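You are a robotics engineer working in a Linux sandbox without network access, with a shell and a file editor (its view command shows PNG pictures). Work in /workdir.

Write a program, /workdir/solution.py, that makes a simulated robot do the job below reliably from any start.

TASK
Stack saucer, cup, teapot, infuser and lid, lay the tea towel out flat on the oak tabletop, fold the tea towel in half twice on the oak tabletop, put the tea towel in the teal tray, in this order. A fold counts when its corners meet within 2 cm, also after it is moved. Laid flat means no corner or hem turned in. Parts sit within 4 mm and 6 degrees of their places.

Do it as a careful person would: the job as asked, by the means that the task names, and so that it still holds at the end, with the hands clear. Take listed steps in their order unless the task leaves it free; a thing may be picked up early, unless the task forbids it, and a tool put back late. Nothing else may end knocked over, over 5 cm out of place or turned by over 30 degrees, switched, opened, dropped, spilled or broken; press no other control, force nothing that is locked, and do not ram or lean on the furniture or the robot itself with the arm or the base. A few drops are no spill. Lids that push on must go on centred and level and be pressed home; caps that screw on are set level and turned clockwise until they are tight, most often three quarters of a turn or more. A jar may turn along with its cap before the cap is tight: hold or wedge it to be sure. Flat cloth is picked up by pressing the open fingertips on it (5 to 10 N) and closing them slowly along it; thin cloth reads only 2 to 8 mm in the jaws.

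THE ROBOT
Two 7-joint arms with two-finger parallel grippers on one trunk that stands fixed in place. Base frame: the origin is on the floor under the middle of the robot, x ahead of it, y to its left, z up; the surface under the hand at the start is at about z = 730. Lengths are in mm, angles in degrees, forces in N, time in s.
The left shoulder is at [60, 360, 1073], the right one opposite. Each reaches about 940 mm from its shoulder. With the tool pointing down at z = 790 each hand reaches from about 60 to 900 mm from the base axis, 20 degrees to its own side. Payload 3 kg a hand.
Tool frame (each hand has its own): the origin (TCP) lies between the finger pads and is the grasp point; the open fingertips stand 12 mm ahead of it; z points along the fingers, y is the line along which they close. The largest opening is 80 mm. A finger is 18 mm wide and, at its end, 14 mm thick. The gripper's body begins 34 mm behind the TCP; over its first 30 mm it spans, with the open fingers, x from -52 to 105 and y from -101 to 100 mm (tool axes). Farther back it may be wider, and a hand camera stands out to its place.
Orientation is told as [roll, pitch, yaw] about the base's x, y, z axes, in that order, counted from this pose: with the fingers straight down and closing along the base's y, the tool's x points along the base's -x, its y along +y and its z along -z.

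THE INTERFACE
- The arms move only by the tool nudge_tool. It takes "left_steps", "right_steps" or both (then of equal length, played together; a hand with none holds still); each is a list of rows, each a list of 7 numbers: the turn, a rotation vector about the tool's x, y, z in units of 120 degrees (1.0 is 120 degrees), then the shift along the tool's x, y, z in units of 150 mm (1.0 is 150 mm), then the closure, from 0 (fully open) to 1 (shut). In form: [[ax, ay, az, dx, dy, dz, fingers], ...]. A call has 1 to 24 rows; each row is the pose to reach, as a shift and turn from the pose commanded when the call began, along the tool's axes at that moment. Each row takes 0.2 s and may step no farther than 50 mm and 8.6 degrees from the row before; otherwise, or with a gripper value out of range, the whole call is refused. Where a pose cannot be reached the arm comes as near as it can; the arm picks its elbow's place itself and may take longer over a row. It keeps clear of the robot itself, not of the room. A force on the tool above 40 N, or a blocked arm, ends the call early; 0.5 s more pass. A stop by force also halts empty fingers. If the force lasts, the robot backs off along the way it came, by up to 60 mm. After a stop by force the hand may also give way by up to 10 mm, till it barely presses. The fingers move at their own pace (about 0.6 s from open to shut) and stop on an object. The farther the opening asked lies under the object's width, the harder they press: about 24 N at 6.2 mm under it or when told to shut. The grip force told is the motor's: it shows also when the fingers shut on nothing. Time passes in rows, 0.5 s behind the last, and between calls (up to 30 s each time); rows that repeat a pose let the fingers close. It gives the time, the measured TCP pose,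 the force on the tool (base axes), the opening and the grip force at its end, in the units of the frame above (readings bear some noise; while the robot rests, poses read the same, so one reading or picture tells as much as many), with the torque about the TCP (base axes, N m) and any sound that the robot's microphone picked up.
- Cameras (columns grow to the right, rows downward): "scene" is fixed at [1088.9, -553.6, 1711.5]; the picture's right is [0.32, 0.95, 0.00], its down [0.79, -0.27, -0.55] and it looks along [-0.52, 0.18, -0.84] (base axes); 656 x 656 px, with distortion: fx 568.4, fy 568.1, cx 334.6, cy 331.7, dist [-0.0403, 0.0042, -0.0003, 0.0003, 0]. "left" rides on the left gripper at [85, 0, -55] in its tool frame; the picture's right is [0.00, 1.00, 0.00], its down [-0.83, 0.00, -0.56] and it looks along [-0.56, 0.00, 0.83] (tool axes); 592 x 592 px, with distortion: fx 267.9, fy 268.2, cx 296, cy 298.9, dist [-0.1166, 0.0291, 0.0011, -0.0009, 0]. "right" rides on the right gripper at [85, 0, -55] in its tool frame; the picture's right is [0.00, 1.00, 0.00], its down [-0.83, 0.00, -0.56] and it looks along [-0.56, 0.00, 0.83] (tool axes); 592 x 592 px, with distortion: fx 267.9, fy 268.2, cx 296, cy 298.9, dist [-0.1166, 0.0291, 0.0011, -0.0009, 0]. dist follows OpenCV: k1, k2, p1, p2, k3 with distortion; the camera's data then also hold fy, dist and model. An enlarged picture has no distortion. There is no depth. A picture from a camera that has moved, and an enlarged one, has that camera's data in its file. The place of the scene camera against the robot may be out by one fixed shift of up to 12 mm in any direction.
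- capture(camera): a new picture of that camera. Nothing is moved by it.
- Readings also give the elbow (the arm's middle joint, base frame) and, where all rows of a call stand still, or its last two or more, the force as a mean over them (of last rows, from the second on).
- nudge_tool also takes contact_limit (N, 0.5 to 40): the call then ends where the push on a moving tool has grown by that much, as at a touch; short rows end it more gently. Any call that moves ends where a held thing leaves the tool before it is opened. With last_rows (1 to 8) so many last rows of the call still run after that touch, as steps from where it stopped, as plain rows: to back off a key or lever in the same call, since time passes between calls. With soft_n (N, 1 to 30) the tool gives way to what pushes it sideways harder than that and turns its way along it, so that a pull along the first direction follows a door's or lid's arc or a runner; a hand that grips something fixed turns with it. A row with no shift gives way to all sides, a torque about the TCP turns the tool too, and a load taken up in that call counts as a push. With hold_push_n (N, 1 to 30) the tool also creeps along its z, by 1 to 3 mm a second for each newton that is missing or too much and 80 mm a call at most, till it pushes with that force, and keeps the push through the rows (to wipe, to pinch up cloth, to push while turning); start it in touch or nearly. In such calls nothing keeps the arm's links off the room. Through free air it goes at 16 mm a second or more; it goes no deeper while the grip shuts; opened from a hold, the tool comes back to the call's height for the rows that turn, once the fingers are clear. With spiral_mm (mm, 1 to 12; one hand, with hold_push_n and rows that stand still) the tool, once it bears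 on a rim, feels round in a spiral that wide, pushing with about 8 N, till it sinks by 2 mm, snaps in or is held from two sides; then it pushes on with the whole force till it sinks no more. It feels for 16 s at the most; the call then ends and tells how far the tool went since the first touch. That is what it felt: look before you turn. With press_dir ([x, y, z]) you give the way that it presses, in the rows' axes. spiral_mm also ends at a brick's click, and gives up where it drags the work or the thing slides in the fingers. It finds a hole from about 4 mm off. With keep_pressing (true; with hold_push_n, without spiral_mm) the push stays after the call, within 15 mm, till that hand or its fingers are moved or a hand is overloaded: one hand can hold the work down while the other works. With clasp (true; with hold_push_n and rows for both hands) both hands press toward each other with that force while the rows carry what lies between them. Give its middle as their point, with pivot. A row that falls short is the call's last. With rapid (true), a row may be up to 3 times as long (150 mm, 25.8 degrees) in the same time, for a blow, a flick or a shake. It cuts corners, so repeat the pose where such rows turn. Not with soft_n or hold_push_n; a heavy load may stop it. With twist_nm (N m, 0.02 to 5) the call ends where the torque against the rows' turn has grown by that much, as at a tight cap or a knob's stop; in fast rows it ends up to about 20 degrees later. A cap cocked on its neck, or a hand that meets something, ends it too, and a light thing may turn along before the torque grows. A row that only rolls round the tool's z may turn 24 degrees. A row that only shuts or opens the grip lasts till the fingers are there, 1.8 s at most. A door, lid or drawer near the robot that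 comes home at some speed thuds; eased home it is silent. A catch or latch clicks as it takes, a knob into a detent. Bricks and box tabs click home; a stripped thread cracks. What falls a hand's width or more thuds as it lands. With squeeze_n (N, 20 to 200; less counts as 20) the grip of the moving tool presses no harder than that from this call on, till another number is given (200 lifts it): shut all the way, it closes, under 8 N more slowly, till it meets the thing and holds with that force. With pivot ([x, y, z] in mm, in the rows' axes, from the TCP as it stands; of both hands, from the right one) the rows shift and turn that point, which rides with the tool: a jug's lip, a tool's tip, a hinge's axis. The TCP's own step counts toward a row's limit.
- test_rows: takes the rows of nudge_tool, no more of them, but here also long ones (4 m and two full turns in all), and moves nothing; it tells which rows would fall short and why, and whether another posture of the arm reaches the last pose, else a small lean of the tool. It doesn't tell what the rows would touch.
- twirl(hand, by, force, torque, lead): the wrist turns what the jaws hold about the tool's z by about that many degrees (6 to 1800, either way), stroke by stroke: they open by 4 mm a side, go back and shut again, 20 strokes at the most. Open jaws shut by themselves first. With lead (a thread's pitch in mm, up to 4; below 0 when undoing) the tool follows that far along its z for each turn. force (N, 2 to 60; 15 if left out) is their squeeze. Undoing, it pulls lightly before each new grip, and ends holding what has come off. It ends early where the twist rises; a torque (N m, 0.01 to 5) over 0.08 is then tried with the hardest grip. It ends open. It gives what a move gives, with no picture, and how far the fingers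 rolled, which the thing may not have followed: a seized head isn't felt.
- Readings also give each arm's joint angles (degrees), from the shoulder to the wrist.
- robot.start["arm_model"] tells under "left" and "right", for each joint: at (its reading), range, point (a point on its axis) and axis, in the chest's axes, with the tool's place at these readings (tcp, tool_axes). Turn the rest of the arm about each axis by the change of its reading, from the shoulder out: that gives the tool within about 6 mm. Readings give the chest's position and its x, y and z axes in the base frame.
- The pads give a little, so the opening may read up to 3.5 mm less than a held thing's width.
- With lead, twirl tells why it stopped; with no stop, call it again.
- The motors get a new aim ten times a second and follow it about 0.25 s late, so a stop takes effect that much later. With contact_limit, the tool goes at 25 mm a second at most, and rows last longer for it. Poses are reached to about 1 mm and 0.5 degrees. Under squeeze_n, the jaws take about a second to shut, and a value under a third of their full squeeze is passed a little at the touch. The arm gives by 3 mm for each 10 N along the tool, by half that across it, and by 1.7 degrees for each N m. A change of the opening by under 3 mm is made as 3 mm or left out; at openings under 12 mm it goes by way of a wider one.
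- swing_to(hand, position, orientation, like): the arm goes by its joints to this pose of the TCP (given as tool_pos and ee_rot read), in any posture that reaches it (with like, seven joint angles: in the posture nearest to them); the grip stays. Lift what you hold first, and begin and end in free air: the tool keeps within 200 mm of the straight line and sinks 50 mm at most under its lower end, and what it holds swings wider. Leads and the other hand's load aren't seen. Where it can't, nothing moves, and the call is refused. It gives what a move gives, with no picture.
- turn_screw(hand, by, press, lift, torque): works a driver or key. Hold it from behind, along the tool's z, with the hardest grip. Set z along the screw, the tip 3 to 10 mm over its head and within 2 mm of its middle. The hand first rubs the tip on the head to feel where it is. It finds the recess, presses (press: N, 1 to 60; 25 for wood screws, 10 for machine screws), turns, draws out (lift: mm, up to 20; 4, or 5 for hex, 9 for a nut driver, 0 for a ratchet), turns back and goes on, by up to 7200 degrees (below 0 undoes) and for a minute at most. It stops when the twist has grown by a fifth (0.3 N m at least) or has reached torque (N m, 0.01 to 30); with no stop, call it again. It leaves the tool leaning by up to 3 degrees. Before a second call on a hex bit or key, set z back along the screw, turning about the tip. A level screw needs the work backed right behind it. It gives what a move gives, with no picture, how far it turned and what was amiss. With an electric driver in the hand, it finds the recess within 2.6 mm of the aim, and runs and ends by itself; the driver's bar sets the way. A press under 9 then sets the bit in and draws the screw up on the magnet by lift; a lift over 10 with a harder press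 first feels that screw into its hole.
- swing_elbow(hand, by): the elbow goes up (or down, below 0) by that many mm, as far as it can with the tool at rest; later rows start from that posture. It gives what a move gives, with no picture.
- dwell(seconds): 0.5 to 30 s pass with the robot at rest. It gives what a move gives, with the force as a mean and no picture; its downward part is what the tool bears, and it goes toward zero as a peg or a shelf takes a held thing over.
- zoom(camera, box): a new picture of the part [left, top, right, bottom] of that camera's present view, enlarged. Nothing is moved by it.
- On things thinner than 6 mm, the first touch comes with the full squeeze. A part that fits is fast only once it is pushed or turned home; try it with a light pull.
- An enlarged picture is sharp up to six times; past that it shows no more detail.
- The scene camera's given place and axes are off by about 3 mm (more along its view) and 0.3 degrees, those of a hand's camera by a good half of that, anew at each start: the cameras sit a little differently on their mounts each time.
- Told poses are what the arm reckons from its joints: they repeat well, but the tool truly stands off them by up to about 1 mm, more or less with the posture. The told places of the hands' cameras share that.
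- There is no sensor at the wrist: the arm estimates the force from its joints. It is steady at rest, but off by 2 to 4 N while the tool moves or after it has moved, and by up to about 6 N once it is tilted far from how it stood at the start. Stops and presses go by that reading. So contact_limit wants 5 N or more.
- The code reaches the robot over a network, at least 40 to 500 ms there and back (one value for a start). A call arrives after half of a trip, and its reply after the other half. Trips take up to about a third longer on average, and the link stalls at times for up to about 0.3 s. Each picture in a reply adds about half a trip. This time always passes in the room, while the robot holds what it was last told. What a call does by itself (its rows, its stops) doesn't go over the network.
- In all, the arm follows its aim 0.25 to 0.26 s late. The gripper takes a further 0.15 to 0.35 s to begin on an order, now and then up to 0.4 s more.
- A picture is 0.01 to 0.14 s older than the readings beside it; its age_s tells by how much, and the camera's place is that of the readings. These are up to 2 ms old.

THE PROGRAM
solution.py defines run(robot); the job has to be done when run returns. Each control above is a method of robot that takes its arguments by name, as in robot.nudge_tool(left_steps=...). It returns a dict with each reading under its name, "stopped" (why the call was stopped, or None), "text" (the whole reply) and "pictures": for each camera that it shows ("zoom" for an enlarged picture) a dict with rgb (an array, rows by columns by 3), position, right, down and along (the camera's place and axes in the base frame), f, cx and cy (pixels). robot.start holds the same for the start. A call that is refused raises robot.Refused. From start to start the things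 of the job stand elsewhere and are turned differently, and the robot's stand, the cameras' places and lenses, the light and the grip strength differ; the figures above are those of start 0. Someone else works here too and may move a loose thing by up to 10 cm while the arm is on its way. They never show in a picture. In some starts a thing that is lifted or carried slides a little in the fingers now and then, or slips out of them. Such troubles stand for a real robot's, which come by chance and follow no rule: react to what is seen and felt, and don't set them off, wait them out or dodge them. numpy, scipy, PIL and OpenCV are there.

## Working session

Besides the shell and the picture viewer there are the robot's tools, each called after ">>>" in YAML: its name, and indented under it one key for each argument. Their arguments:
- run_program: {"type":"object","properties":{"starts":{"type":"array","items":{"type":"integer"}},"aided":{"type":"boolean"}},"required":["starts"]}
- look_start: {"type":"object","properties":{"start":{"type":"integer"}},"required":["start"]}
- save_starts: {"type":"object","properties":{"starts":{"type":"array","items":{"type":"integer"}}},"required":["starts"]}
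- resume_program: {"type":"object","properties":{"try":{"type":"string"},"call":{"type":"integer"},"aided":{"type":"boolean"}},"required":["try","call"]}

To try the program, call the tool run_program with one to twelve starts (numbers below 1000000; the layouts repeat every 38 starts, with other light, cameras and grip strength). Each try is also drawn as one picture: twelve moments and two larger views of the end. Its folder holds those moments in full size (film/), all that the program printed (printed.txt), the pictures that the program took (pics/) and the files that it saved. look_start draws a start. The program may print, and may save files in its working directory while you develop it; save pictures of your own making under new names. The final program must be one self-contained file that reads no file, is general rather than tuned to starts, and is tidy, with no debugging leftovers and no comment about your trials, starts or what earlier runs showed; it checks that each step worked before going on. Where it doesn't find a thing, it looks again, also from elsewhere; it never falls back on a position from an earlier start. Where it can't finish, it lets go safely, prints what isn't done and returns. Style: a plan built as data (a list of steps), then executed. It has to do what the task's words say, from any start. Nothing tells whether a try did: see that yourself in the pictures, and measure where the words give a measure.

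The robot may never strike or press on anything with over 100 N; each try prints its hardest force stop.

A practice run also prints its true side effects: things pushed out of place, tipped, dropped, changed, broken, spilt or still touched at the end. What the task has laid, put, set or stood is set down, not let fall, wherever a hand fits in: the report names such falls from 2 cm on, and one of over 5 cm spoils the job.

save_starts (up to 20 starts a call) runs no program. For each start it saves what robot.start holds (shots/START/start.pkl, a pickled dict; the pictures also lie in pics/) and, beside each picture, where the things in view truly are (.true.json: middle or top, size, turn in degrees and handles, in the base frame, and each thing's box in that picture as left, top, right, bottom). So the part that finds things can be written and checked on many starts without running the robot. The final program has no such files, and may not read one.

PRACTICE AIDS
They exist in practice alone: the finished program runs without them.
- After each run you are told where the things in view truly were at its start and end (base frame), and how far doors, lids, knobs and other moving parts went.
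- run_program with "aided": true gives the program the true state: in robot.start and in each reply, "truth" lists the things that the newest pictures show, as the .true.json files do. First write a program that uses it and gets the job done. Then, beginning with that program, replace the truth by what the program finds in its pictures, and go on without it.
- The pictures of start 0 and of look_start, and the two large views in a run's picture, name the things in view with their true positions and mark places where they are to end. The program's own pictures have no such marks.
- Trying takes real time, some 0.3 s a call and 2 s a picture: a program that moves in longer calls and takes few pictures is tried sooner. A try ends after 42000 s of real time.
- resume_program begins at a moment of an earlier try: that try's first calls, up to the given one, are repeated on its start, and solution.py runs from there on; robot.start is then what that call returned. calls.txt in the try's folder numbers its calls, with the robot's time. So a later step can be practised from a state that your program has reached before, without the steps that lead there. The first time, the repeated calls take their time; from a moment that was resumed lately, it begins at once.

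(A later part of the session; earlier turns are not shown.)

```bash
cd /workdir; cat dev/core.py
```

```text
import re
import time
from contextlib import suppress
from dataclasses import dataclass, replace
from functools import partial
from itertools import combinations, product

import cv2
import numpy as np
from scipy import ndimage, optimize
from scipy.spatial.transform import Rotation

HANDS = ("left", "right")
TABLE_Z = 730.0
UP = np.array([0.0, 0.0, 1.0])
TOOL_DOWN = np.diag([-1.0, 1.0, -1.0])
SHOULDER = {"left": np.array([60.0, 360.0, 1073.0]), "right": np.array([60.0, -360.0, 1073.0])}
CAMERA_AT = np.array([85.0, 0.0, -55.0])
CAMERA_AXES = np.array([[0.0, 1.0, 0.0], [-0.8281, 0.0, -0.5606], [-0.5606, 0.0, 0.8281]])
TIP = 12.0
OPEN = 80.0
HAND_BODY = np.array([(x, y, z) for x in (-35, 35) for y in (-101, -50, 0, 50, 101) for z in (-34, -100)]
                     + [(x, y, z) for x in (-52, 70, 105) for y in (-22, 22) for z in (-34, -85)]
                     + [(55 * np.cos(a), 55 * np.sin(a), z) for a in np.arange(8) * np.pi / 4 for z in (-140, -210)])
BALLS = np.array([50.0, 50.0, 42.0, 55.0, 62.0, 65.0, 60.0, 60.0, 65.0, 70.0, 85.0])
LEANS = np.array(sorted(np.arange(-36.0, 66.0, 4.0), key=abs))
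IMPOSSIBLE = 1e4


# ---------------------------------------------------------------- geometry

def norm(v):
    return np.linalg.norm(v, axis=-1)


def unit(v):
    v = np.asarray(v, float)
    return v / np.maximum(norm(v), 1e-9)[..., None]


def wrap(angle, period=360.0):
    return (angle + period / 2) % period - period / 2


def heading(v):
    return np.degrees(np.arctan2(v[..., 1], v[..., 0]))


def bearing(angle):
    angle = np.radians(angle)
    return np.stack([np.cos(angle), np.sin(angle), 0.0 * angle], -1)


def lacking(value, wanted, scale=10.0):
    """A cost that grows as a value falls short of what is wanted."""
    return (np.maximum(wanted - value, 0.0) / scale) ** 2


def ramp(x, low, high):
    return np.clip((x - low) / (high - low), 0.0, 1.0)


def at_height(p, z):
    return np.asarray(p, float) * [1.0, 1.0, 0.0] + UP * z


def turn(axis, angle):
    x, y, z = unit(axis)
    cross = np.array([[0.0, -z, y], [z, 0.0, -x], [-y, x, 0.0]])
    return np.eye(3) + np.sin(np.radians(angle)) * cross + (1 - np.cos(np.radians(angle))) * cross @ cross


def tipped(axis):
    """The shortest turn that takes the vertical to this axis."""
    return turn((-axis[1], axis[0], 0.0), np.degrees(np.arccos(np.clip(axis[2], -1, 1))))


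def angle_between(a, b):
    return float(np.degrees(Rotation.from_matrix(a.T @ b).magnitude()))


def tool_axes(yaw, lean=0.0, toward=None):
    """Fingers down at this yaw, then leant so that they point toward the given heading."""
    toward = yaw if toward is None else toward
    return turn(bearing(toward - 90), lean) @ turn(UP, yaw) @ TOOL_DOWN


def yaw_of(axes):
    """The yaw that tool_axes was given for these axes."""
    return heading(tipped(-axes[:, 2]).T @ axes[:, 1]) - 90.0


def other(hand):
    return "left" if hand == "right" else "right"


def azimuth(hand, p):
    return heading(p - SHOULDER[hand])


def wrist_roll(hand, p, yaw):
    """How far the last joint stands from the middle of its range at this yaw (it ends at 164)."""
    return wrap(yaw - azimuth(hand, p) - (45.0 if hand == "right" else -45.0))


def wrist_centre(hand, p, pointing):
    """Where the arm's wrist is when the fingers point this way at p."""
    forearm = unit(bearing(azimuth(hand, p - 207.0 * pointing)) - 0.3 * UP)
    return p - 207.0 * pointing - 88.0 * unit(forearm - pointing * np.sum(forearm * pointing, -1, keepdims=True))


def spare_reach(hand, p, pointing=-UP):
    """How far the arm is from being fully stretched or fully bent."""
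    distance = norm(wrist_centre(hand, p, pointing) - SHOULDER[hand])
    return np.minimum(distance - 228.0, 712.0 - distance)


def strain(hand, p, axes):
    """A cost that grows as a pose nears the limits of the arm and is huge beyond them."""
    spare = (spare_reach(hand, p, axes[:, 2]) / 40.0, (160.0 - abs(wrist_roll(hand, p, yaw_of(axes)))) / 30.0)
    return sum(30.0 * lacking(x, 1.0, 1.0) + (x < 0) * IMPOSSIBLE for x in spare)


def pointing_for_reach(hand, p, aside=0.0):
    """The way the tool points at p with the least lean along the arm, and whether it reaches at all."""
    p, leans = p[..., None, :], np.radians(LEANS)[:, None]
    pointings = unit(bearing(azimuth(hand, p)) * np.sin(leans) - UP * np.cos(leans) + (aside * np.ones(3))[..., None, :])
    spare = np.minimum(spare_reach(hand, p, pointings), 10.0)
    return np.take_along_axis(pointings, np.argmax(spare, -1)[..., None, None], -2)[..., 0, :], spare.max(-1) > 5.0


def leant_for_reach(hand, p, yaw, aside=0.0):
    return tipped(-pointing_for_reach(hand, p, aside)[0]) @ tool_axes(yaw)


def tool_sides(pointing, yaw):
    """The ways from a tool's axis to its camera and along which it closes."""
    across = unit(np.cross(bearing(yaw), pointing))
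    return np.cross(across, pointing), across


def arm_balls(hand, p, pointing, yaw):
    """The middles of balls, with the radii BALLS, that cover the arm from the gripper to the shoulder."""
    shoulder, wrist = SHOULDER[hand], wrist_centre(hand, p, pointing)
    outward, distance = unit(wrist - shoulder), np.clip(norm(wrist - shoulder), 100.0, 718.0)[..., None]
    along = (326.0 ** 2 - 393.0 ** 2 + distance ** 2) / (2 * distance)
    elbow = shoulder + outward * along + unit(UP - outward * outward[..., 2:]) * np.sqrt(326.0 ** 2 - along ** 2)
    body, (camera, across) = p - 66.0 * pointing, tool_sides(pointing, yaw)
    return np.stack(np.broadcast_arrays(body - 62.0 * across, body + 62.0 * across, body + 70.0 * camera,
                                        p - 130.0 * pointing, p - 207.0 * pointing, *np.linspace(wrist, elbow, 4),
                                        (elbow + shoulder) / 2, shoulder), -2)


def posed_balls(hand, p, axes):
    return arm_balls(hand, p, axes[:, 2], yaw_of(axes))


def arm_gap(first, second):
    """How far the balls of two arms stay apart; a single point stands for a shoulder."""
    radii = BALLS[:, None] + BALLS[-second.shape[-2]:]
    return (norm(first[..., :, None, :] - second[..., None, :, :]) - radii).min((-1, -2))


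def crowding(first, second):
    """A cost that grows as the two arms near each other."""
    gap = arm_gap(first, second)
    return lacking(gap, 110.0, 12.0) + (gap < 12.0) * IMPOSSIBLE


def column_cost(balls):
    """A cost that grows as a hand nears the columns that the arms stand on."""
    hand = balls[..., :5, :]
    room = np.min([norm((hand - top)[..., :2]) - BALLS[:5] for top in SHOULDER.values()], 0)
    return lacking(np.maximum(room, hand[..., 2] - 1050.0).min(-1), 125.0, 3.0)


def hand_points(p, axes, gap):
    """Points on the outside of the fingers, the gripper, its camera and the wrist."""
    fingers = [(x, side * (gap / 2 + y), z) for x in (-9, 9) for side in (-1, 1)
               for y, z in ((0, TIP), (14, TIP), (22, -15))]
    return p + np.vstack([fingers, HAND_BODY]) @ axes.T


# ---------------------------------------------------------------- cameras

class View:
    """A picture with its camera model. A hand's camera is given the opening of its fingers.

    tones holds redness, yellowness and brightness, all logarithmic so that shade changes only the last.
    """

    def __init__(self, picture, gap=None):
        self.rgb = np.asarray(picture["rgb"])
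        self.origin = np.asarray(picture["position"], float)
        self.axes = np.array([picture["right"], picture["down"], picture["along"]], float)
        self.focal = np.array([picture["f"], picture.get("fy") or picture["f"]], float)
        self.centre = np.array([picture["cx"], picture["cy"]], float)
        dist = picture.get("dist")
        self.dist = np.zeros(5) if dist is None else np.asarray(dist, float)
        self.gap = gap
        r, g, b = np.moveaxis(np.log(cv2.GaussianBlur(self.rgb.astype(np.float32), (0, 0), 0.7) + 4.0), -1, 0)
        self.tones = np.stack([r - g, g - b, (r + g + b) / 3], -1)

    def distort(self, xy):
        k1, k2, p1, p2, k3 = self.dist
        x, y = xy[..., 0], xy[..., 1]
        r2 = np.minimum(x * x + y * y, 6.0)
        k = 1 + r2 * (k1 + r2 * (k2 + r2 * k3))
        return np.stack([x * k + 2 * p1 * x * y + p2 * (r2 + 2 * x * x),
                         y * k + p1 * (r2 + 2 * y * y) + 2 * p2 * x * y], -1)

    def slopes(self, points):
        local = (np.asarray(points, float) - self.origin) @ self.axes.T
        return local[..., :2] / np.maximum(local[..., 2:], 1e-3)

    def project(self, points):
        return self.distort(self.slopes(points)) * self.focal + self.centre

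    def sample(self, image, points):
        """The image's values at these points, and which of them lie in the picture clear of the hand."""
        xy = self.slopes(points)
        pixels = self.distort(xy) * self.focal + self.centre
        seen = np.all((pixels >= 1) & (pixels <= np.array(self.rgb.shape[1::-1]) - 2), -1)
        if self.gap is not None:
            across, down = np.abs(xy[..., 0]), xy[..., 1]
            beside = across * (100.0 - 45.0 * np.clip(down - 0.3, 0, 1)) - self.gap / 2
            seen &= (down < 0.2) | ((down < 0.72) & ((beside < -3.0) | (beside > 22.0 + 45.0 * (down - 0.2))))
        flat = np.clip(pixels, -9, 9999).reshape(-1, 2).astype(np.float32)
        padded = np.resize(flat, (len(flat) // 1024 + 1, 1024, 2))
        values = cv2.remap(image, padded, None, cv2.INTER_LINEAR, borderMode=cv2.BORDER_REPLICATE)
        return values.reshape(-1, *image.shape[2:])[:len(flat)].reshape(seen.shape + image.shape[2:]), seen


# ---------------------------------------------------------------- motion

class Rig:
    """The robot, driven by absolute poses in the base frame."""

    def __init__(self, robot):
        self.robot = robot
        self.reading = robot.start
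        self.aim = {hand: self.pose(hand) for hand in HANDS}
        self.gap = {hand: self.width(hand) if self.width(hand) > 10 else 0.0 for hand in HANDS}
        self.cast = {}

    def call(self, control, **arguments):
        reply = getattr(self.robot, control)(**arguments)
        if "left_tool_pos" in reply:
            self.reading = reply
        return reply

    def pose(self, hand):
        rotation = Rotation.from_euler("xyz", self.reading[hand + "_ee_rot"], degrees=True)
        return np.array(self.reading[hand + "_tool_pos"], float), rotation.as_matrix() @ TOOL_DOWN

    def width(self, hand):
        return float(self.reading[hand + "_width"])

    def force(self, hand):
        return np.array(self.reading.get(hand + "_mean force", self.reading[hand + "_wrist_force"]), float)

    def view(self, camera, picture):
        view = View(picture, self.width(camera) if camera in HANDS else None)
        view.tones -= self.cast.get(camera, 0.0)
        return view

    def capture(self, camera):
        return self.view(camera, self.call("capture", camera=camera)["pictures"][camera])

    def zoom(self, hand, point, radius):
        """An enlarged picture of the hand's camera that shows so many mm round a point."""
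        p, axes = self.pose(hand)
        lens = View(self.robot.start["pictures"][hand])
        local = CAMERA_AXES @ (axes.T @ (point - p) - CAMERA_AT)
        half = float(np.clip(lens.focal[0] * radius * norm(local) / local[2] ** 2, 50, 290))
        middle = np.clip(lens.distort(local[:2] / local[2]) * lens.focal + lens.centre, half, lens.rgb.shape[0] - half)
        box = [int(x) for x in (*(middle - half), *(middle + half))]
        return self.view(hand, self.call("zoom", camera=hand, box=box)["pictures"]["zoom"])

    def samples(self, legs, step, swing):
        """Cuts legs ({hand: (position, axes, gap)}, None = as before) into rows that the arms may take."""
        hands = [hand for hand in HANDS if any(hand in leg for leg in legs)]
        now = {hand: (*self.aim[hand], self.gap[hand]) for hand in hands}
        rows = []
        for leg in legs:
            goal = {}
            for hand in hands:
                wanted = tuple(leg.get(hand, ())) + (None,) * 3
                goal[hand] = tuple(old if new is None else new for old, new in zip(now[hand], wanted))
            count = leg.get("rows", 1)
            for hand in hands:
                count = max(count, norm(goal[hand][0] - now[hand][0]) / step,
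                            angle_between(now[hand][1], goal[hand][1]) / swing)
            count = int(np.ceil(count - 0.01))
            for share in np.arange(1, count + 1) / max(count, 1):
                row = {}
                for hand in hands:
                    (p, axes, gap), (q, goal_axes, goal_gap) = now[hand], goal[hand]
                    spin = Rotation.from_matrix(axes.T @ goal_axes).as_rotvec()
                    row[hand] = (p + (q - p) * share, axes @ Rotation.from_rotvec(spin * share).as_matrix(),
                                 gap + (goal_gap - gap) * share)
                rows.append(row)
            now = goal
        return rows

    def steps(self, hand, rows):
        """A hand's rows as the robot takes them, with turns that go on past half a round."""
        (origin, base), spin, steps = self.aim[hand], np.zeros(3), []
        for p, axes, gap in (row[hand] for row in rows):
            short = Rotation.from_matrix(base.T @ axes).as_rotvec(degrees=True)
            spin = min(short, short - 360.0 * unit(short), key=lambda option: norm(option - spin))
            closure = np.clip(round(1 - gap / OPEN, 6), 0, 1)
            steps.append([float(v) for v in (*spin / 120.0, *base.T @ (p - origin) / 150.0, closure)])
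        return steps

    def play(self, legs, step=48.0, swing=8.4, persist=0, **options):
        """Runs the legs and tells whether the hands got to their end.

        Soft cloth that shifts in the fingers can end a call as if it were lost; persist goes on so many times.
        """
        rows = self.samples(legs, step, swing)
        while rows:
            part, rows = rows[:21], rows[21:]
            reply = self.call("nudge_tool", **{hand + "_steps": self.steps(hand, part) for hand in part[0]}, **options)
            arrived = not reply["stopped"]
            for hand, (p, axes, gap) in part[-1].items():
                true_p, true_axes = self.pose(hand)
                near = norm(true_p - p) < 15.0 and angle_between(true_axes, axes) < 4.0
                exact = near and not reply["stopped"] and "hold_push_n" not in options
                self.aim[hand] = (p, axes) if exact else (true_p, true_axes)
                self.gap[hand] = gap
                arrived = arrived and near
            lost = re.search(r"row (\d+).*left the tool", reply["stopped"] or "")
            if lost and persist:
                return self.play(part[min(int(lost[1]), len(part)) - 1:] + rows, step, swing, persist - 1, **options)
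            if not arrived:
                return False
        return True

    def can(self, legs):
        """Whether the arms would get through these legs without coming near each other."""
        gaps = [arm_gap(*(posed_balls(hand, *row.get(hand, self.aim[hand])[:2]) for hand in HANDS))
                for row in [{}] + self.samples(legs, 60.0, 30.0)]
        if min(gaps) < min(5.0, gaps[0] - 3.0):
            return False
        rows = self.samples(legs, 1500.0, 200.0)[:24]
        reply = self.call("test_rows", **{hand + "_steps": self.steps(hand, rows) for hand in rows[0]})
        return not any("would fall short" in key for key in reply)

    def swing(self, hand, p, axes, posture):
        """Goes by the joints to a pose in free air, in the posture nearest to the given one, if there is a way."""
        orientation = Rotation.from_matrix(axes @ TOOL_DOWN).as_euler("xyz", degrees=True)
        try:
            self.call("swing_to", hand=hand, position=p.tolist(), orientation=orientation.tolist(), like=posture)
        except self.robot.Refused:
            return
        self.aim[hand] = self.pose(hand)

    def settle(self, *hands):
        """Lets the hands come to rest and counts further steps from where they truly are."""
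        self.play([{hand: () for hand in hands}])
        for hand in hands:
            self.aim[hand] = self.pose(hand)

    def route(self, hand, start, goal, gap=None, parts=4):
        """Poses from start to goal that keep off the shoulder and turn the wrist the way its joint allows."""
        ends = [(norm(p[:2] - SHOULDER[hand][:2]), azimuth(hand, p), p[2], wrist_roll(hand, p, yaw_of(axes)),
                 *axes[:, 2]) for p, axes in (start, goal)]
        poses = []
        for radius, angle, z, roll, *pointing in np.linspace(*np.array(ends), parts + 1)[1:-1]:
            p = at_height(SHOULDER[hand] + bearing(angle) * radius, z)
            yaw = roll - wrist_roll(hand, p, 0.0)
            axes = tipped(-unit(pointing)) @ tool_axes(yaw)
            poses.append((p, axes if spare_reach(hand, p, axes[:, 2]) > 4.0 else leant_for_reach(hand, p, yaw), gap))
        return poses + [(*goal, gap)]

    def move(self, hand, *poses, **options):
        return self.play([{hand: pose} for pose in poses], **options)
```

```bash
cd /workdir; cat dev/job.py dev/cloth.py
```

```text
# ---------------------------------------------------------------- the workplace

RANKS = np.array([0, 1, 2, 3, 5, 7, 10, 15, 22, 32, 50, 80, 120, 200])
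EASY_POSTURE = [-30.0, -42.0, -20.0, 148.0, -14.0, 70.0, 12.0]


class Failed(Exception):
    """A step did not come out as it should."""


class Lost(Failed):
    """A thing is nowhere on the table, so trying again is of no use."""


class Job:
    """The robot together with what it has found out about the table."""

    def __init__(self, robot):
        self.rig = Rig(robot)
        self.table = self.tray = self.tea_tray = None
        self.placings, self.homes, self.under = {}, {}, {}
        self.towel = self.outline = self.crease = None
        self.cornered, self.rounds, self.respread = set(), 0, 0
        self.failures = []

    def holds(self, hand):
        return self.rig.gap[hand] < 8.0 and self.rig.width(hand) > 0.6

    def free_hands(self):
        return [hand for hand in HANDS if not self.holds(hand)]

    def posts(self, skip=()):
        """What stands on the table, as upright cylinders: x, y, radius, top."""
        posts = [(0.0, 0.0, 0.0, 0.0)]
        for part, placing in self.placings.items():
            if part not in skip:
                posts.append((*placing.foot[:2], part.radius, placing.foot[2] + part.height))
                posts += [(*(placing.foot + bearing(placing.handle) * r)[:2], 8.0, placing.foot[2] + h + 6.0)
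                          for r, h in part.limbs]
        for frame, half, height in ((self.tray, TRAY_HALF, TRAY_RIM), (self.tea_tray, TEA_TRAY_HALF, TEA_TRAY_RIM)):
            if frame:
                rim = frame.grid(*half, half[0] / 8)
                posts += [(*p[:2], 6.0, TABLE_Z + height) for p in (*rim[0], *rim[-1], *rim[:, 0], *rim[:, -1])]
        return np.array(posts)

    def clearance(self, p, axes, gap, posts):
        """How far the hand stays from the posts, from the table and from whatever lies beyond its far edge."""
        points = hand_points(p, axes, gap)
        beside = norm(points[:, None, :2] - posts[:, :2]) - posts[:, 2]
        room = min(np.maximum(beside, points[:, None, 2] - posts[:, 3]).min(),
                   points[-len(HAND_BODY):, 2].min() - TABLE_Z)
        return min(room, TABLE_HALF[0] - self.table.local(points)[:, 0].max()) if self.table else room

    def pose_cost(self, hand, p, axes, gap, posts):
        """The arm's strain in a pose plus a cost for coming near anything, the other arm included if it is busy."""
        cost = strain(hand, p, axes)
        if cost < IMPOSSIBLE:
            room = self.clearance(p, axes, gap, posts)
            cost += 10.0 * lacking(room, 25.0) + (room < 4.0) * IMPOSSIBLE
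            arm = posed_balls(other(hand), *self.rig.aim[other(hand)])
            balls = posed_balls(hand, p, axes)
            cost += crowding(balls, arm if self.holds(other(hand)) else arm[-1:]) + column_cost(balls)
        return cost

    def turn_cost(self, hand, p, axes):
        """A small cost for the turn of the wrist that the way to a pose takes."""
        here, now = self.rig.aim[hand]
        return abs(wrist_roll(hand, p, yaw_of(axes)) - wrist_roll(hand, here, yaw_of(now))) / 30.0

    def way(self, hand, p, axes, gap):
        """The poses of the lowest way to a pose that passes over everything."""
        here, now = self.rig.aim[hand]
        posts = self.posts()
        for floor in np.arange(TABLE_Z + 60.0, TABLE_Z + 330.0, 40.0):
            start, goal = ((at_height(q, max(q[2], floor)), r) for q, r in ((here, now), (p, axes)))
            poses = self.rig.route(hand, start, goal, gap, 8)
            if all(self.clearance(q, r, OPEN, posts) > 25.0 for q, r, _ in poses):
                break
        return [start, *self.rig.route(hand, start, goal, gap), (p, axes)]

    def legs_to(self, goals):
        """The legs that take empty hands to poses, given as {hand: (position, axes, gap)}."""
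        ways = {hand: self.way(hand, *goal) for hand, goal in goals.items()}
        return [dict(zip(ways, poses), rows=0) for poses in zip(*ways.values())] + [{hand: () for hand in goals}]

    def go(self, goals):
        if not self.rig.play(self.legs_to(goals)):
            raise Failed("the way of the " + " and the ".join(goals) + " hand was barred")

    def go_to_best(self, options):
        """Takes a hand to the cheapest option (cost, hand, position, axes) that a dry run finds a way to."""
        options = sorted((option for option in options if option[0] < IMPOSSIBLE), key=lambda option: option[0])
        for rank in RANKS[RANKS < len(options)]:
            _, hand, p, axes = options[rank]
            self.park(other(hand))
            if self.rig.can(self.legs_to({hand: (p, axes, OPEN)})):
                self.go({hand: (p, axes, OPEN)})
                return hand
        raise Failed("no hand gets to where it could look from")

    def park(self, *hands):
        """Takes those of these hands that are free out of the way, and brings an elbow back that has drifted."""
        goals = {}
        for hand in hands:
            angle = 50.0 if hand == "left" else -50.0
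            p = at_height(SHOULDER[hand] + bearing(angle) * 350.0, 1090.0)
            if not self.holds(hand) and norm(self.rig.aim[hand][0] - p) > 20.0:
                goals[hand] = (p, tool_axes(angle), OPEN)
        for _ in range(3):
            if not goals or self.rig.can(self.legs_to(goals)):
                break
            for hand in goals:
                self.back_away(hand)
        if goals:
            self.rig.play(self.legs_to(goals))
        for hand, (p, axes, _) in goals.items():
            if norm(self.rig.aim[hand][0] - p) > 200.0:
                raise Failed("the way of the %s hand was barred" % hand)
            if norm(self.rig.aim[hand][0] - p) > 5.0 or abs(self.rig.reading[hand + "_joint angles"][2]) > 55.0:
                self.rig.swing(hand, p, axes, EASY_POSTURE)

    def back_away(self, hand):
        """Moves a hand a little, the way that takes its arm farthest from the other one."""
        rig, posts, options = self.rig, self.posts(), []
        (p, axes), arm = rig.aim[hand], posed_balls(other(hand), *self.rig.aim[other(hand)])
        room = min(self.clearance(p, axes, rig.gap[hand], posts) - 1.0, 20.0)
        for angle, up in product(np.arange(0.0, 360.0, 30.0), (0.0, 60.0, 140.0)):
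            q = p + bearing(angle) * 130.0 + UP * up
            pose = (q, leant_for_reach(hand, q, yaw_of(axes)))
            if all(self.clearance(*row[hand], posts) > room for row in rig.samples([{hand: pose}], 30.0, 15.0)):
                options.append((strain(hand, *pose) - arm_gap(posed_balls(hand, *pose), arm), pose))
        options.sort(key=lambda option: option[0])
        for rank in RANKS[RANKS < len(options)]:
            if rig.can([{hand: options[rank][1]}]):
                rig.move(hand, options[rank][1])
                return

    def look(self, target, distance):
        """A picture of a point from above, by the hand that gets there best."""
        posts, options = self.posts(), []
        for hand, yaw, lean in product(self.free_hands(), np.arange(0.0, 360.0, 20.0), (-17.0, -8.0, 0.0, 10.0, 20.0, 30.0)):
            axes = tool_axes(yaw, lean)
            p = target - axes @ (unit((-0.3, 0.0, 1.0)) * distance + CAMERA_AT)
            cost = self.pose_cost(hand, p, axes, OPEN, posts) + self.turn_cost(hand, p, axes) + (lean + 17.0) / 2
            options.append((cost + norm(p - self.rig.aim[hand][0]) / 60.0, hand, p, axes))
        return self.capture(self.go_to_best(options))

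    def hover(self, target, distance, hands=HANDS, last=None):
        """Takes a hand over a point, so that its wrist can turn half round there, to about the yaw last."""
        posts, options = self.posts(), []
        for hand, yaw, lean in product(hands, np.arange(0.0, 360.0, 15.0), (0.0, -12.0, 12.0, -24.0, 24.0)):
            pair = [tool_axes(yaw + half_turn, lean, azimuth(hand, target)) for half_turn in (180.0, 0.0)]
            p = target - pair[0][:, 2] * distance
            cost = sum(self.pose_cost(hand, p, axes, OPEN, posts) for axes in pair) + abs(lean)
            cost += self.turn_cost(hand, p, pair[0]) + (0.0 if last is None else abs(wrap(yaw - last)) / 10.0)
            options.append((cost + norm(p - self.rig.aim[hand][0]) / 60.0, hand, p, pair[0]))
        return self.go_to_best(options)

    def turn_half_round(self, hand):
        """Two looks half a turn apart cancel how the camera sits on its mount."""
        p, axes = self.rig.aim[hand]
        roll = np.copysign(90.0, wrist_roll(hand, p, yaw_of(axes)))
        self.rig.move(hand, (p, axes @ turn(UP, roll)), (p, axes @ turn(UP, 2 * roll)), (), swing=20.0)

    def capture(self, camera):
        """A picture in white light; a camera's first one of the tabletop tells its colour cast."""
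        view = self.rig.capture(camera)
        if self.table and camera not in self.rig.cast:
            cast = colour_cast(view, self.table)
            if cast is not None:
                self.rig.cast[camera] = cast
                view.tones -= cast
        return view


def see_tray(job):
    """Finds the teal tray again, since it may have been moved."""
    views = []
    for place in (job.tray.centre, job.table.at(-60.0, -220.0), job.table.at(60.0, -240.0)):
        views.append(job.look(place, 400.0))
        tray = find_tray(views, job.table, tealness, TRAY_HALF, TRAY_RIM)
        if tray:
            note('tray seen', tray, job.tray)
            job.tray = tray
            return
    raise Failed("the teal tray was not found")


def survey(job):
    """Finds the table, the trays and the tea things."""
    rig = job.rig
    views = [rig.view(camera, picture) for camera, picture in rig.robot.start["pictures"].items()]
    job.table = job.table or find_table(views)
    if job.table is None:
        job.park(*HANDS)
        views += [rig.capture("scene")] + [job.look(np.array([520.0, y, TABLE_Z]), 420.0) for y in (-250.0, 250.0)]
        job.table = find_table(views)
    if job.table is None:
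        raise Failed("the table was not found")
    views = [job.look(job.table.at(-60.0, v), 400.0) for v in (-220.0, 240.0)]
    job.table = find_table(views + [rig.view("scene", rig.robot.start["pictures"]["scene"])]) or job.table
    for u, v in ((40.0, 280.0), (-60.0, 0.0), (-150.0, 300.0), (60.0, -240.0)):
        views.append(job.look(job.table.at(u, v), 370.0))
        job.tray = find_tray(views, job.table, tealness, TRAY_HALF, TRAY_RIM)
        job.tea_tray = find_tray(views, job.table, brownness, TEA_TRAY_HALF, TEA_TRAY_RIM)
        job.placings = search_parts(views, PARTS, job.table)
        if job.tray and job.tea_tray and len(job.placings) == len(PARTS):
            break
    else:
        raise Failed("a tray or one of the tea things was not found")
    for part in (CUP, TEAPOT):
        job.placings[part].handle = handle_heading(views, part, job.placings[part])
    job.capture("scene")
    job.towel = job.table.at(-60.0, 0.0)


# ---------------------------------------------------------------- seeing the towel

TOWEL = np.array([392.0, 270.0])


def yellowness(view):
    red, yellow, _ = np.moveaxis(view.tones, -1, 0)
    return (ramp(yellow - red, 0.28, 0.62) * ramp(red, -0.2, -0.05)).astype(np.float32)


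def outer_contour(mask):
    """The columns and rows round a mask's largest patch."""
    return max(cv2.findContours(mask.astype(np.uint8), cv2.RETR_EXTERNAL, cv2.CHAIN_APPROX_NONE)[0], key=len)[:, 0]


@dataclass
class Tip:
    """A pointed place of the outline, with ways to pinch it: a cost, the middle and the tool's yaw."""
    point: np.ndarray
    angle: float
    pinches: list


class Outline:
    """The towel as it shows from above: its area, its middle, and points 2 mm apart round its rim."""
    CELL = 1.5

    def __init__(self, views, table):
        points = table.grid(TABLE_HALF[0] + 45.0, TABLE_HALF[1], self.CELL, 2.0)[:-int(45.0 / self.CELL)]
        cover, count = pooled(views, [yellowness(view) for view in views], points)
        labels, number = ndimage.label(ndimage.binary_opening(ndimage.gaussian_filter(cover, 0.7) > 0.5))
        sizes = np.bincount(labels.ravel(), minlength=2)[1:] * self.CELL ** 2
        if sizes.max() < 1500.0:
            raise Failed("the towel was not seen")
        mask = ndimage.binary_fill_holes(labels == np.argmax(sizes) + 1)
        self.area, self.middle = mask.sum() * self.CELL ** 2, points[mask].mean(0)
        columns, rows = outer_contour(mask).T
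        rim = ndimage.gaussian_filter1d(points[rows, columns], 1.0, axis=0, mode="wrap")
        length = np.cumsum(norm(rim - np.roll(rim, 1, 0)))
        chosen = np.searchsorted(length, np.arange(0.0, length[-1], 2.0))
        self.rim, self.sure = rim[chosen], ndimage.binary_erosion(count > 0, iterations=3, border_value=1)[rows, columns][chosen]
        if np.cross(self.rim, np.roll(self.rim, -1, 0))[:, 2].sum() < 0:
            self.rim, self.sure = self.rim[::-1], self.sure[::-1]
        self.rim += np.cross(unit(np.roll(self.rim, -2, 0) - np.roll(self.rim, 2, 0)), UP) * self.CELL / 2

    def tips(self):
        rim, count = self.rim, len(self.rim)
        ahead, behind = np.roll(rim, -18, 0) - rim, np.roll(rim, 18, 0) - rim
        angle = (heading(behind) - heading(ahead)) % 360.0
        sharpest = (angle == ndimage.minimum_filter1d(angle, 31, mode="wrap")) & (angle < 140.0)
        tips = []
        for i in np.flatnonzero(sharpest & ndimage.minimum_filter1d(self.sure, 31, mode="wrap")):
            pinches = []
            for way in (1, -1):
                near, middle, far, across = (rim[(i + way * k) % count] for k in (4, 15, 27, -15))
                inward = np.cross(UP, unit(far - near)) * way
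                point = middle + inward * min(12.0, norm(across - middle) / 2)
                pinches += [(abs(skew) / 4.0, point, heading(inward) + skew) for skew in (0.0, -20.0, 20.0)]
            inward = unit(unit(ahead[i]) + unit(behind[i]))
            pinches += [(12.0, rim[i] + inward * 34.0, heading(inward) + 90.0), (18.0, rim[i] + inward * 34.0, heading(inward))]
            tips.append(Tip(rim[i], angle[i], pinches))
        return tips

    def box(self, angle):
        """The frame and the size of the rectangle that the rim follows, with u nearest to this heading."""
        centre, _, turned = cv2.minAreaRect(self.rim[:, :2].astype(np.float32))
        frame = Frame((*centre, 0.0), angle + wrap(turned - angle, 90.0))
        for _ in range(3):
            local = frame.local(self.rim)[:, :2]
            half, sides, slopes = np.abs(local).max(0), np.zeros((2, 2)), []
            for axis, sign in product((0, 1), (-1, 1)):
                on = (local[:, axis] * sign > half[axis] / 2) & (np.abs(local[:, 1 - axis]) < 0.7 * half[1 - axis])
                along, out = local[on, 1 - axis], local[on, axis]
                if on.sum() < 10:
                    return frame, 2 * half
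< truncated lines 294-342 >
... np.all(norm(np.cross(offsets, unit(view.origin - points)[:, None])) > BALLS + 25.0, -1)
    return np.mean(cover[seen] > 0.5) if seen.mean() > 0.3 else 1.0


def lower_tips(view, guess):
    """Rays to the lowest places of the hanging towel's outline in a picture, with the outline's angle at each.

    Cloth seen edge-on is pale, so the outline takes in whatever is faintly yellow and joins the plainly yellow part.
    """
    across = np.cross(unit(at_height(guess - view.origin, 0.0)), UP)
    points = guess + np.arange(-200.0, 200.0)[:, None] * across + np.arange(-150.0, 310.0)[:, None, None] * UP
    tones, seen = view.sample(view.tones, points)
    red, yellow, _ = np.moveaxis(tones, -1, 0)
    labels = ndimage.label(seen & (yellow - red > 0.45) & (red > -0.1))[0]
    plain = np.isin(labels, np.flatnonzero(np.bincount(labels.ravel())[1:] > 300) + 1)
    if not plain.any():
        raise Failed("the hanging towel was not seen")
    tint, away = yellow - 0.7 * np.abs(red), ndimage.distance_transform_edt(~plain)
    faint = seen & (away < 55.0) & (tint > np.median(tint[(away > 25.0) & (away < 90.0)]) + 0.1)
    tips = []
    for mask in (plain, faint | plain):
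        labels = ndimage.label(mask, np.ones((3, 3)))[0]
        rim = outer_contour(labels == np.argmax(np.bincount(labels[plain])))
        before, after = (unit(np.roll(rim, way * 14, 0) - rim) for way in (1, -1))
        angle = np.degrees(np.arccos(np.clip(np.sum(before * after, -1), -1.0, 1.0)))
        height = rim[:, 1] + angle / 8.0
        lowest = (height == ndimage.minimum_filter1d(height, 41, mode="wrap")) & (height < height.min() + 70.0)
        tips += [(unit(points[rim[i, 1], rim[i, 0]] - view.origin), angle[i])
                 for i in sorted(np.flatnonzero(lowest), key=height.take)[:3]]
    return tips


def lowest_point(views, guess):
    """The lowest place of the hanging towel on which the views agree, and whether it is plainly a corner."""
    sightings, options = [[(view.origin, *tip) for tip in lower_tips(view, guess)] for view in views], []
    for some in [sightings, *combinations(sightings, 2)]:
        for origins, rays, angles in (zip(*tips) for tips in product(*some)):
            off_ray = [np.eye(3) - np.outer(ray, ray) for ray in rays]
            point = np.linalg.solve(sum(off_ray), sum(x @ origin for x, origin in zip(off_ray, origins)))
            apart = max(norm(x @ (point - origin)) for x, origin in zip(off_ray, origins))
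            doubt = 8.0 * apart if some is sightings else 24.0 * apart + 60.0
            cost = point[2] + doubt + max(angles) / 4.0 + IMPOSSIBLE * (norm(point - guess) > 330.0)
            options.append((cost, point, doubt < 100.0 and max(angles) < 130.0))
    return min(options, key=lambda option: option[0])[1:]


# ---------------------------------------------------------------- handling cloth

@dataclass
class Grip:
    """How to pinch: the push, the fingers' gap when set down and when the pleat stands, their rise then, their last gap.

    A fold is held lightly, since a hard squeeze makes the layers slide on each other.
    """
    push: float
    gap: float
    narrow: float
    rise: float
    shut: float


NIP = Grip(9.0, 42.0, 14.0, 3.0, 0.0)
WIDE_NIP = Grip(9.0, 56.0, 16.0, 3.0, 0.0)
ONE_LAYER = Grip(9.0, 50.0, 18.0, 3.5, 3.3)
TWO_LAYERS = Grip(16.0, 54.0, 20.0, 2.0, 1.5)
SCOOP = Grip(9.0, 60.0, 22.0, 3.0, 0.0)


def clear_of_trays(job, points):
    return np.minimum(job.tray.outside(TRAY_HALF, points), job.tea_tray.outside(TEA_TRAY_HALF, points))


def clear_of_china(job, points, radius=0.0):
    """How far points, or level discs round them, are from the tea things with their handles."""
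    room = np.inf
    for part, placing in job.placings.items():
        reach = max([part.radius] + [r for r, _ in part.limbs]) / 2 + part.radius / 2
        beside = norm((points - placing.foot)[..., :2]) - reach - radius
        room = np.minimum(room, np.maximum(beside, points[..., 2] - placing.foot[2] - part.height))
    return room


def arm_room(job, hand, p, axes):
    """How far a whole arm stays above the trays and off the tea things."""
    undersides = posed_balls(hand, p, axes) - UP * BALLS[:, None]
    return min(clear_of_china(job, undersides, BALLS).min(), undersides[:, 2].min() - TABLE_Z - TRAY_RIM)


def asides(stage):
    """How two hands that are close lean their tools toward each other, which keeps the arms apart.

    Hands that stand back to back, with their cameras outward, need little of that.
    """
    if len(stage) == 1:
        return dict.fromkeys(stage, 0.0)
    line = at_height(stage["right"][0] - stage["left"][0], 0.0)
    inward = {"left": unit(line), "right": -unit(line)}
    backs = sum(ramp(np.sum(bearing(stage[hand][1]) * inward[hand], -1), 0.8, 0.95) for hand in HANDS)
    lean = 0.36 * ramp(304.0 - 62.0 * backs - norm(line), 0.0, 55.0)
    return {hand: inward[hand] * lean[..., None] for hand in HANDS}


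def poses_of(stage):
    return {hand: (stage[hand][0], leant_for_reach(hand, *stage[hand], aside)) for hand, aside in asides(stage).items()}


def headroom(job, p, pointing, yaw):
    """How far the lower corners of the gripper's body stay above the table and off the trays."""
    camera, across = tool_sides(pointing, yaw)
    corners = np.array([p - 34.0 * pointing + x * camera + y * across for x, y, z in HAND_BODY if z == -34.0])
    heights = corners[..., 2] - TABLE_Z
    return np.min([np.maximum(frame.outside(half, corners), heights - top) for frame, half, top in (
        (job.table, TABLE_HALF, 0.0), (job.tray, TRAY_HALF, TRAY_RIM + 6.0), (job.tea_tray, TEA_TRAY_HALF, TEA_TRAY_RIM + 6.0))], (0, 1))


def stage_cost(job, stage, upright=30.0):
    """The cost of hands at places, given as {hand: (positions, yaws)} for any number of candidates at once."""
    cost, arms = 0.0, []
    for hand, aside in asides(stage).items():
        p, yaw = stage[hand]
        pointing, reached = pointing_for_reach(hand, p, aside)
        arms.append(arm_balls(hand, p, pointing, yaw))
        cost = cost + upright * (1.0 - np.sum(pointing * unit(aside - UP), -1)) + ~reached * IMPOSSIBLE
        cost = cost + lacking(160.0 - np.abs(wrist_roll(hand, p, yaw)), 25.0, 4.0) + column_cost(arms[-1])
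        room = clear_of_china(job, arms[-1][..., :6, :] - UP * 35.0, 45.0).min(-1)
        cost = cost + lacking(room, 35.0, 4.0) + lacking(room, 20.0, 1.0)
        cost = cost + lacking(headroom(job, p, pointing, yaw), 11.0, 0.3)
        for frame, half, rim in ((job.tray, TRAY_HALF, TRAY_RIM), (job.tea_tray, TEA_TRAY_HALF, TEA_TRAY_RIM)):
            cost = cost + lacking(np.maximum(frame.outside(half, p), p[..., 2] - TABLE_Z - rim + 28.0), 55.0, 1.5)
        cost = cost + lacking(p[..., 0], 230.0) + lacking(-job.table.local(p)[..., 0], 125.0 - TABLE_HALF[0], 2.0)
    return cost + crowding(*arms, *(SHOULDER[other(hand)][None] for hand in stage if len(stage) == 1))


def candidate(index, shape, stage):
    """One candidate's stage out of a stage of many."""
    return {hand: (np.broadcast_to(p, (*shape, 3))[index], np.broadcast_to(yaw, shape)[index])
            for hand, (p, yaw) in stage.items()}


def legs_through(job, stages):
    """Legs through stages, with the tools leant for reach. Two hands turn round each other without parting."""
    now = {hand: (p, yaw_of(axes)) for hand, (p, axes) in job.rig.aim.items()}
    legs = []
    for stage in stages:
        rolls = {hand: [wrist_roll(hand, *now[hand]), wrist_roll(hand, *stage[hand])] for hand in stage}
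        parts = max(max(abs(rolls[hand][1] - rolls[hand][0]) / 60.0, norm(p - now[hand][0]) / 170.0)
                    for hand, (p, _) in stage.items())
        for share in np.linspace(0.0, 1.0, int(parts) + 2)[1:]:
            places = {hand: now[hand][0] + (p - now[hand][0]) * share for hand, (p, _) in stage.items()}
            if len(stage) == 2:
                spans = [at_height(x["left"][0] - x["right"][0], 0.0) for x in (now, stage)]
                angle = heading(spans[0]) + wrap(heading(spans[1]) - heading(spans[0])) * share
                half = bearing(angle) * np.interp(share, (0, 1), norm(spans)) / 2
                middle = (places["left"] + places["right"]) / 2
                places = {hand: at_height(middle + half * side, places[hand][2]) for hand, side in zip(HANDS, (1, -1))}
            legs.append(poses_of({hand: (p, np.interp(share, (0, 1), rolls[hand]) - wrist_roll(hand, p, 0.0))
                                  for hand, p in places.items()}))
        now.update(stage)
    return legs


def choose(job, what, costs, legs_of):
    """The index of the cheapest candidate whose legs clear everything and pass a dry run."""
    order, posts = np.argsort(costs, axis=None), job.posts()
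    for flat in order[RANKS[RANKS < len(order)]]:
        index = np.unravel_index(flat, costs.shape)
        if costs[index] < IMPOSSIBLE:
            legs = legs_of(index)
            rows = job.rig.samples(legs, 60.0, 30.0)[1:]
            room = min(job.clearance(p, axes, 20.0, posts) for row in rows for p, axes, _ in row.values())
            note('choose', what[:22], costs[index], room, [(hand[0], job.table.local(p).astype(int), int(wrap(yaw_of(y) - job.table.angle))) for hand, (p, y) in legs[-1].items()] if room > 8 else '')
            if room > 8.0 and job.rig.can(legs):
                return index
    raise Failed("no way was found to " + what)


def convey(job, stages, step=40.0):
    """Takes the cloth through stages and checks that the hands still have it."""
    arrived = job.rig.play(legs_through(job, stages), step=step, persist=4)
    note('convey', 'towel')
    if not all(job.holds(hand) for stage in stages for hand in stage):
        raise Failed("the towel slipped out of the fingers")
    if not arrived:
        raise Failed("the hands did not get through with the towel")


def raised(job, hands, h):
    """The stage in which the hands have risen, if need be, to a height above the table."""
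    aims = {hand: job.rig.aim[hand] for hand in hands}
    return {hand: (at_height(p, max(p[2], TABLE_Z + h)), yaw_of(axes)) for hand, (p, axes) in aims.items()}


def press_poses(job, hand, ways, gap):
    """Costs and poses for setting both fingertips on the cloth, from ways to do so: a cost, the middle and the yaw."""
    posts, options = job.posts(), []
    for (extra, point, yaw), half_turn, lean in product(ways, (0.0, 180.0), (0.0, 10.0, -10.0, 20.0, -20.0, 30.0, -30.0)):
        axes = tool_axes(yaw + half_turn, lean)
        p = at_height(point, TABLE_Z + 2.0 - TIP * axes[2, 2] + 9.0 * abs(axes[2, 0]))
        cost = extra + job.pose_cost(hand, p, axes, gap, posts) + abs(lean)
        if cost < IMPOSSIBLE:
            options.append((cost + job.turn_cost(hand, p, axes) / 4, {hand: (p, axes)}))
    return options


def press_pairs(job, ways, gap):
    """The same for both hands at once, from each hand's ways."""
    options = [press_poses(job, hand, ways[hand], gap) for hand in HANDS]
    if not all(options):
        return []
    left, right = (np.array([posed_balls(hand, *poses[hand]) for _, poses in some]) for hand, some in zip(HANDS, options))
    crowds = crowding(left[:, None], right) / 2
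    return [(a[0] + b[0] + crowd, {**a[1], **b[1]})
            for (a, b), crowd in zip(product(*options), crowds.ravel()) if crowd < IMPOSSIBLE / 2]


def reachable(job, options, gap):
    """The poses of the cheapest option (cost, {hand: pose}) that a dry run finds a way to, and up from."""
    options = sorted((option for option in options if option[0] < IMPOSSIBLE), key=lambda option: option[0])
    for rank in RANKS[RANKS < len(options)]:
        poses = options[rank][1]
        job.park(*(hand for hand in HANDS if hand not in poses or rank > 2))
        above = {hand: (p + UP * 60.0, axes, gap) for hand, (p, axes) in poses.items()}
        lifted = poses_of({hand: (p + UP * 140.0, yaw_of(axes)) for hand, (p, axes) in poses.items()})
        if job.rig.can(job.legs_to(above) + [poses, lifted]):
            note('reach', rank, options[rank][0], [(hand[0], job.table.local(p)[:2], yaw_of(axes) - job.table.angle, np.degrees(np.arccos(-axes[2, 2] * 0.999999))) for hand, (p, axes) in poses.items()])
            return poses
    raise Failed("the hands do not get to the towel")


def press(job, poses, gap, force, narrow=None):
    """Presses the open fingertips on the cloth at poses ({hand: (position, axes)}) and may slowly change their gap."""
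    rig, job.outline = job.rig, None
    job.go({hand: (p + UP * 60.0, axes, gap) for hand, (p, axes) in poses.items()})
    rig.play([{hand: (p + UP * h,) for hand, (p, _) in poses.items()} for h in (12.0, 4.0)], step=26.0)
    downs = {hand: -axes[2] for hand, (_, axes) in poses.items()}
    alike = np.ptp(list(downs.values()), axis=0).max() < 0.2
    for hands in [list(poses)] if alike else [[hand] for hand in poses]:
        legs = [dict(dict.fromkeys(hands, ()), rows=6)]
        if narrow:
            legs.append(dict(dict.fromkeys(hands, (None, None, narrow)), rows=int(abs(gap - narrow) / 4.0)))
        rig.play(legs, persist=2, hold_push_n=force, press_dir=[float(x) for x in unit(sum(downs[hand] for hand in hands))])


def pinch(job, poses, grip):
    """Gathers a pleat at poses, takes the pressure off and closes on it. Tells whether every hand has it."""
    rig = job.rig
    job.cornered -= set(poses)
    press(job, poses, grip.gap, grip.push, grip.narrow)
    note('gathered', 'towel')
    rig.play([dict({hand: (rig.aim[hand][0] + UP * (grip.rise + 0.45 * grip.push),) for hand in poses}, rows=2)], persist=1)
    rig.settle(*poses)
    rig.play([dict(dict.fromkeys(poses, (None, None, grip.shut)), rows=3), dict.fromkeys(poses, ())], persist=2)
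    note('pinch', [(rig.width(hand), rig.reading[hand + '_finger_force']) for hand in poses], 'towel')
    return all(job.holds(hand) for hand in poses)


def release(job, hands, gap=50.0, onward=()):
    """Opens the hands and lifts them away, after going onward through any stages, which tips the pleat over."""
    rig = job.rig
    if not hands:
        return
    job.cornered -= set(hands)
    rig.play([dict.fromkeys(hands, (None, None, gap))])
    legs = legs_through(job, onward) or [{hand: (rig.aim[hand][0] + UP * 8.0,) for hand in hands}]
    rig.play(legs + [{hand: (pose[0] + UP * 80.0,) for hand, pose in legs[-1].items()}], step=30.0, persist=2)


def stretch(job, longest):
    """Parts the hands slowly until the cloth between them is taut. Gives how far apart they then are."""
    rig = job.rig
    span = rig.aim["left"][0] - rig.aim["right"][0]
    outward = unit(span) * max(longest - norm(span), 6.0) / 2
    stage = {hand: (rig.aim[hand][0] + outward * side, yaw_of(rig.aim[hand][1])) for hand, side in zip(HANDS, (1, -1))}
    rig.play([poses_of(stage)], step=10.0, contact_limit=6.0)
    note('stretch', norm(rig.pose("left")[0] - rig.pose("right")[0]), 'towel')
    return norm(rig.pose("left")[0] - rig.pose("right")[0])
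```

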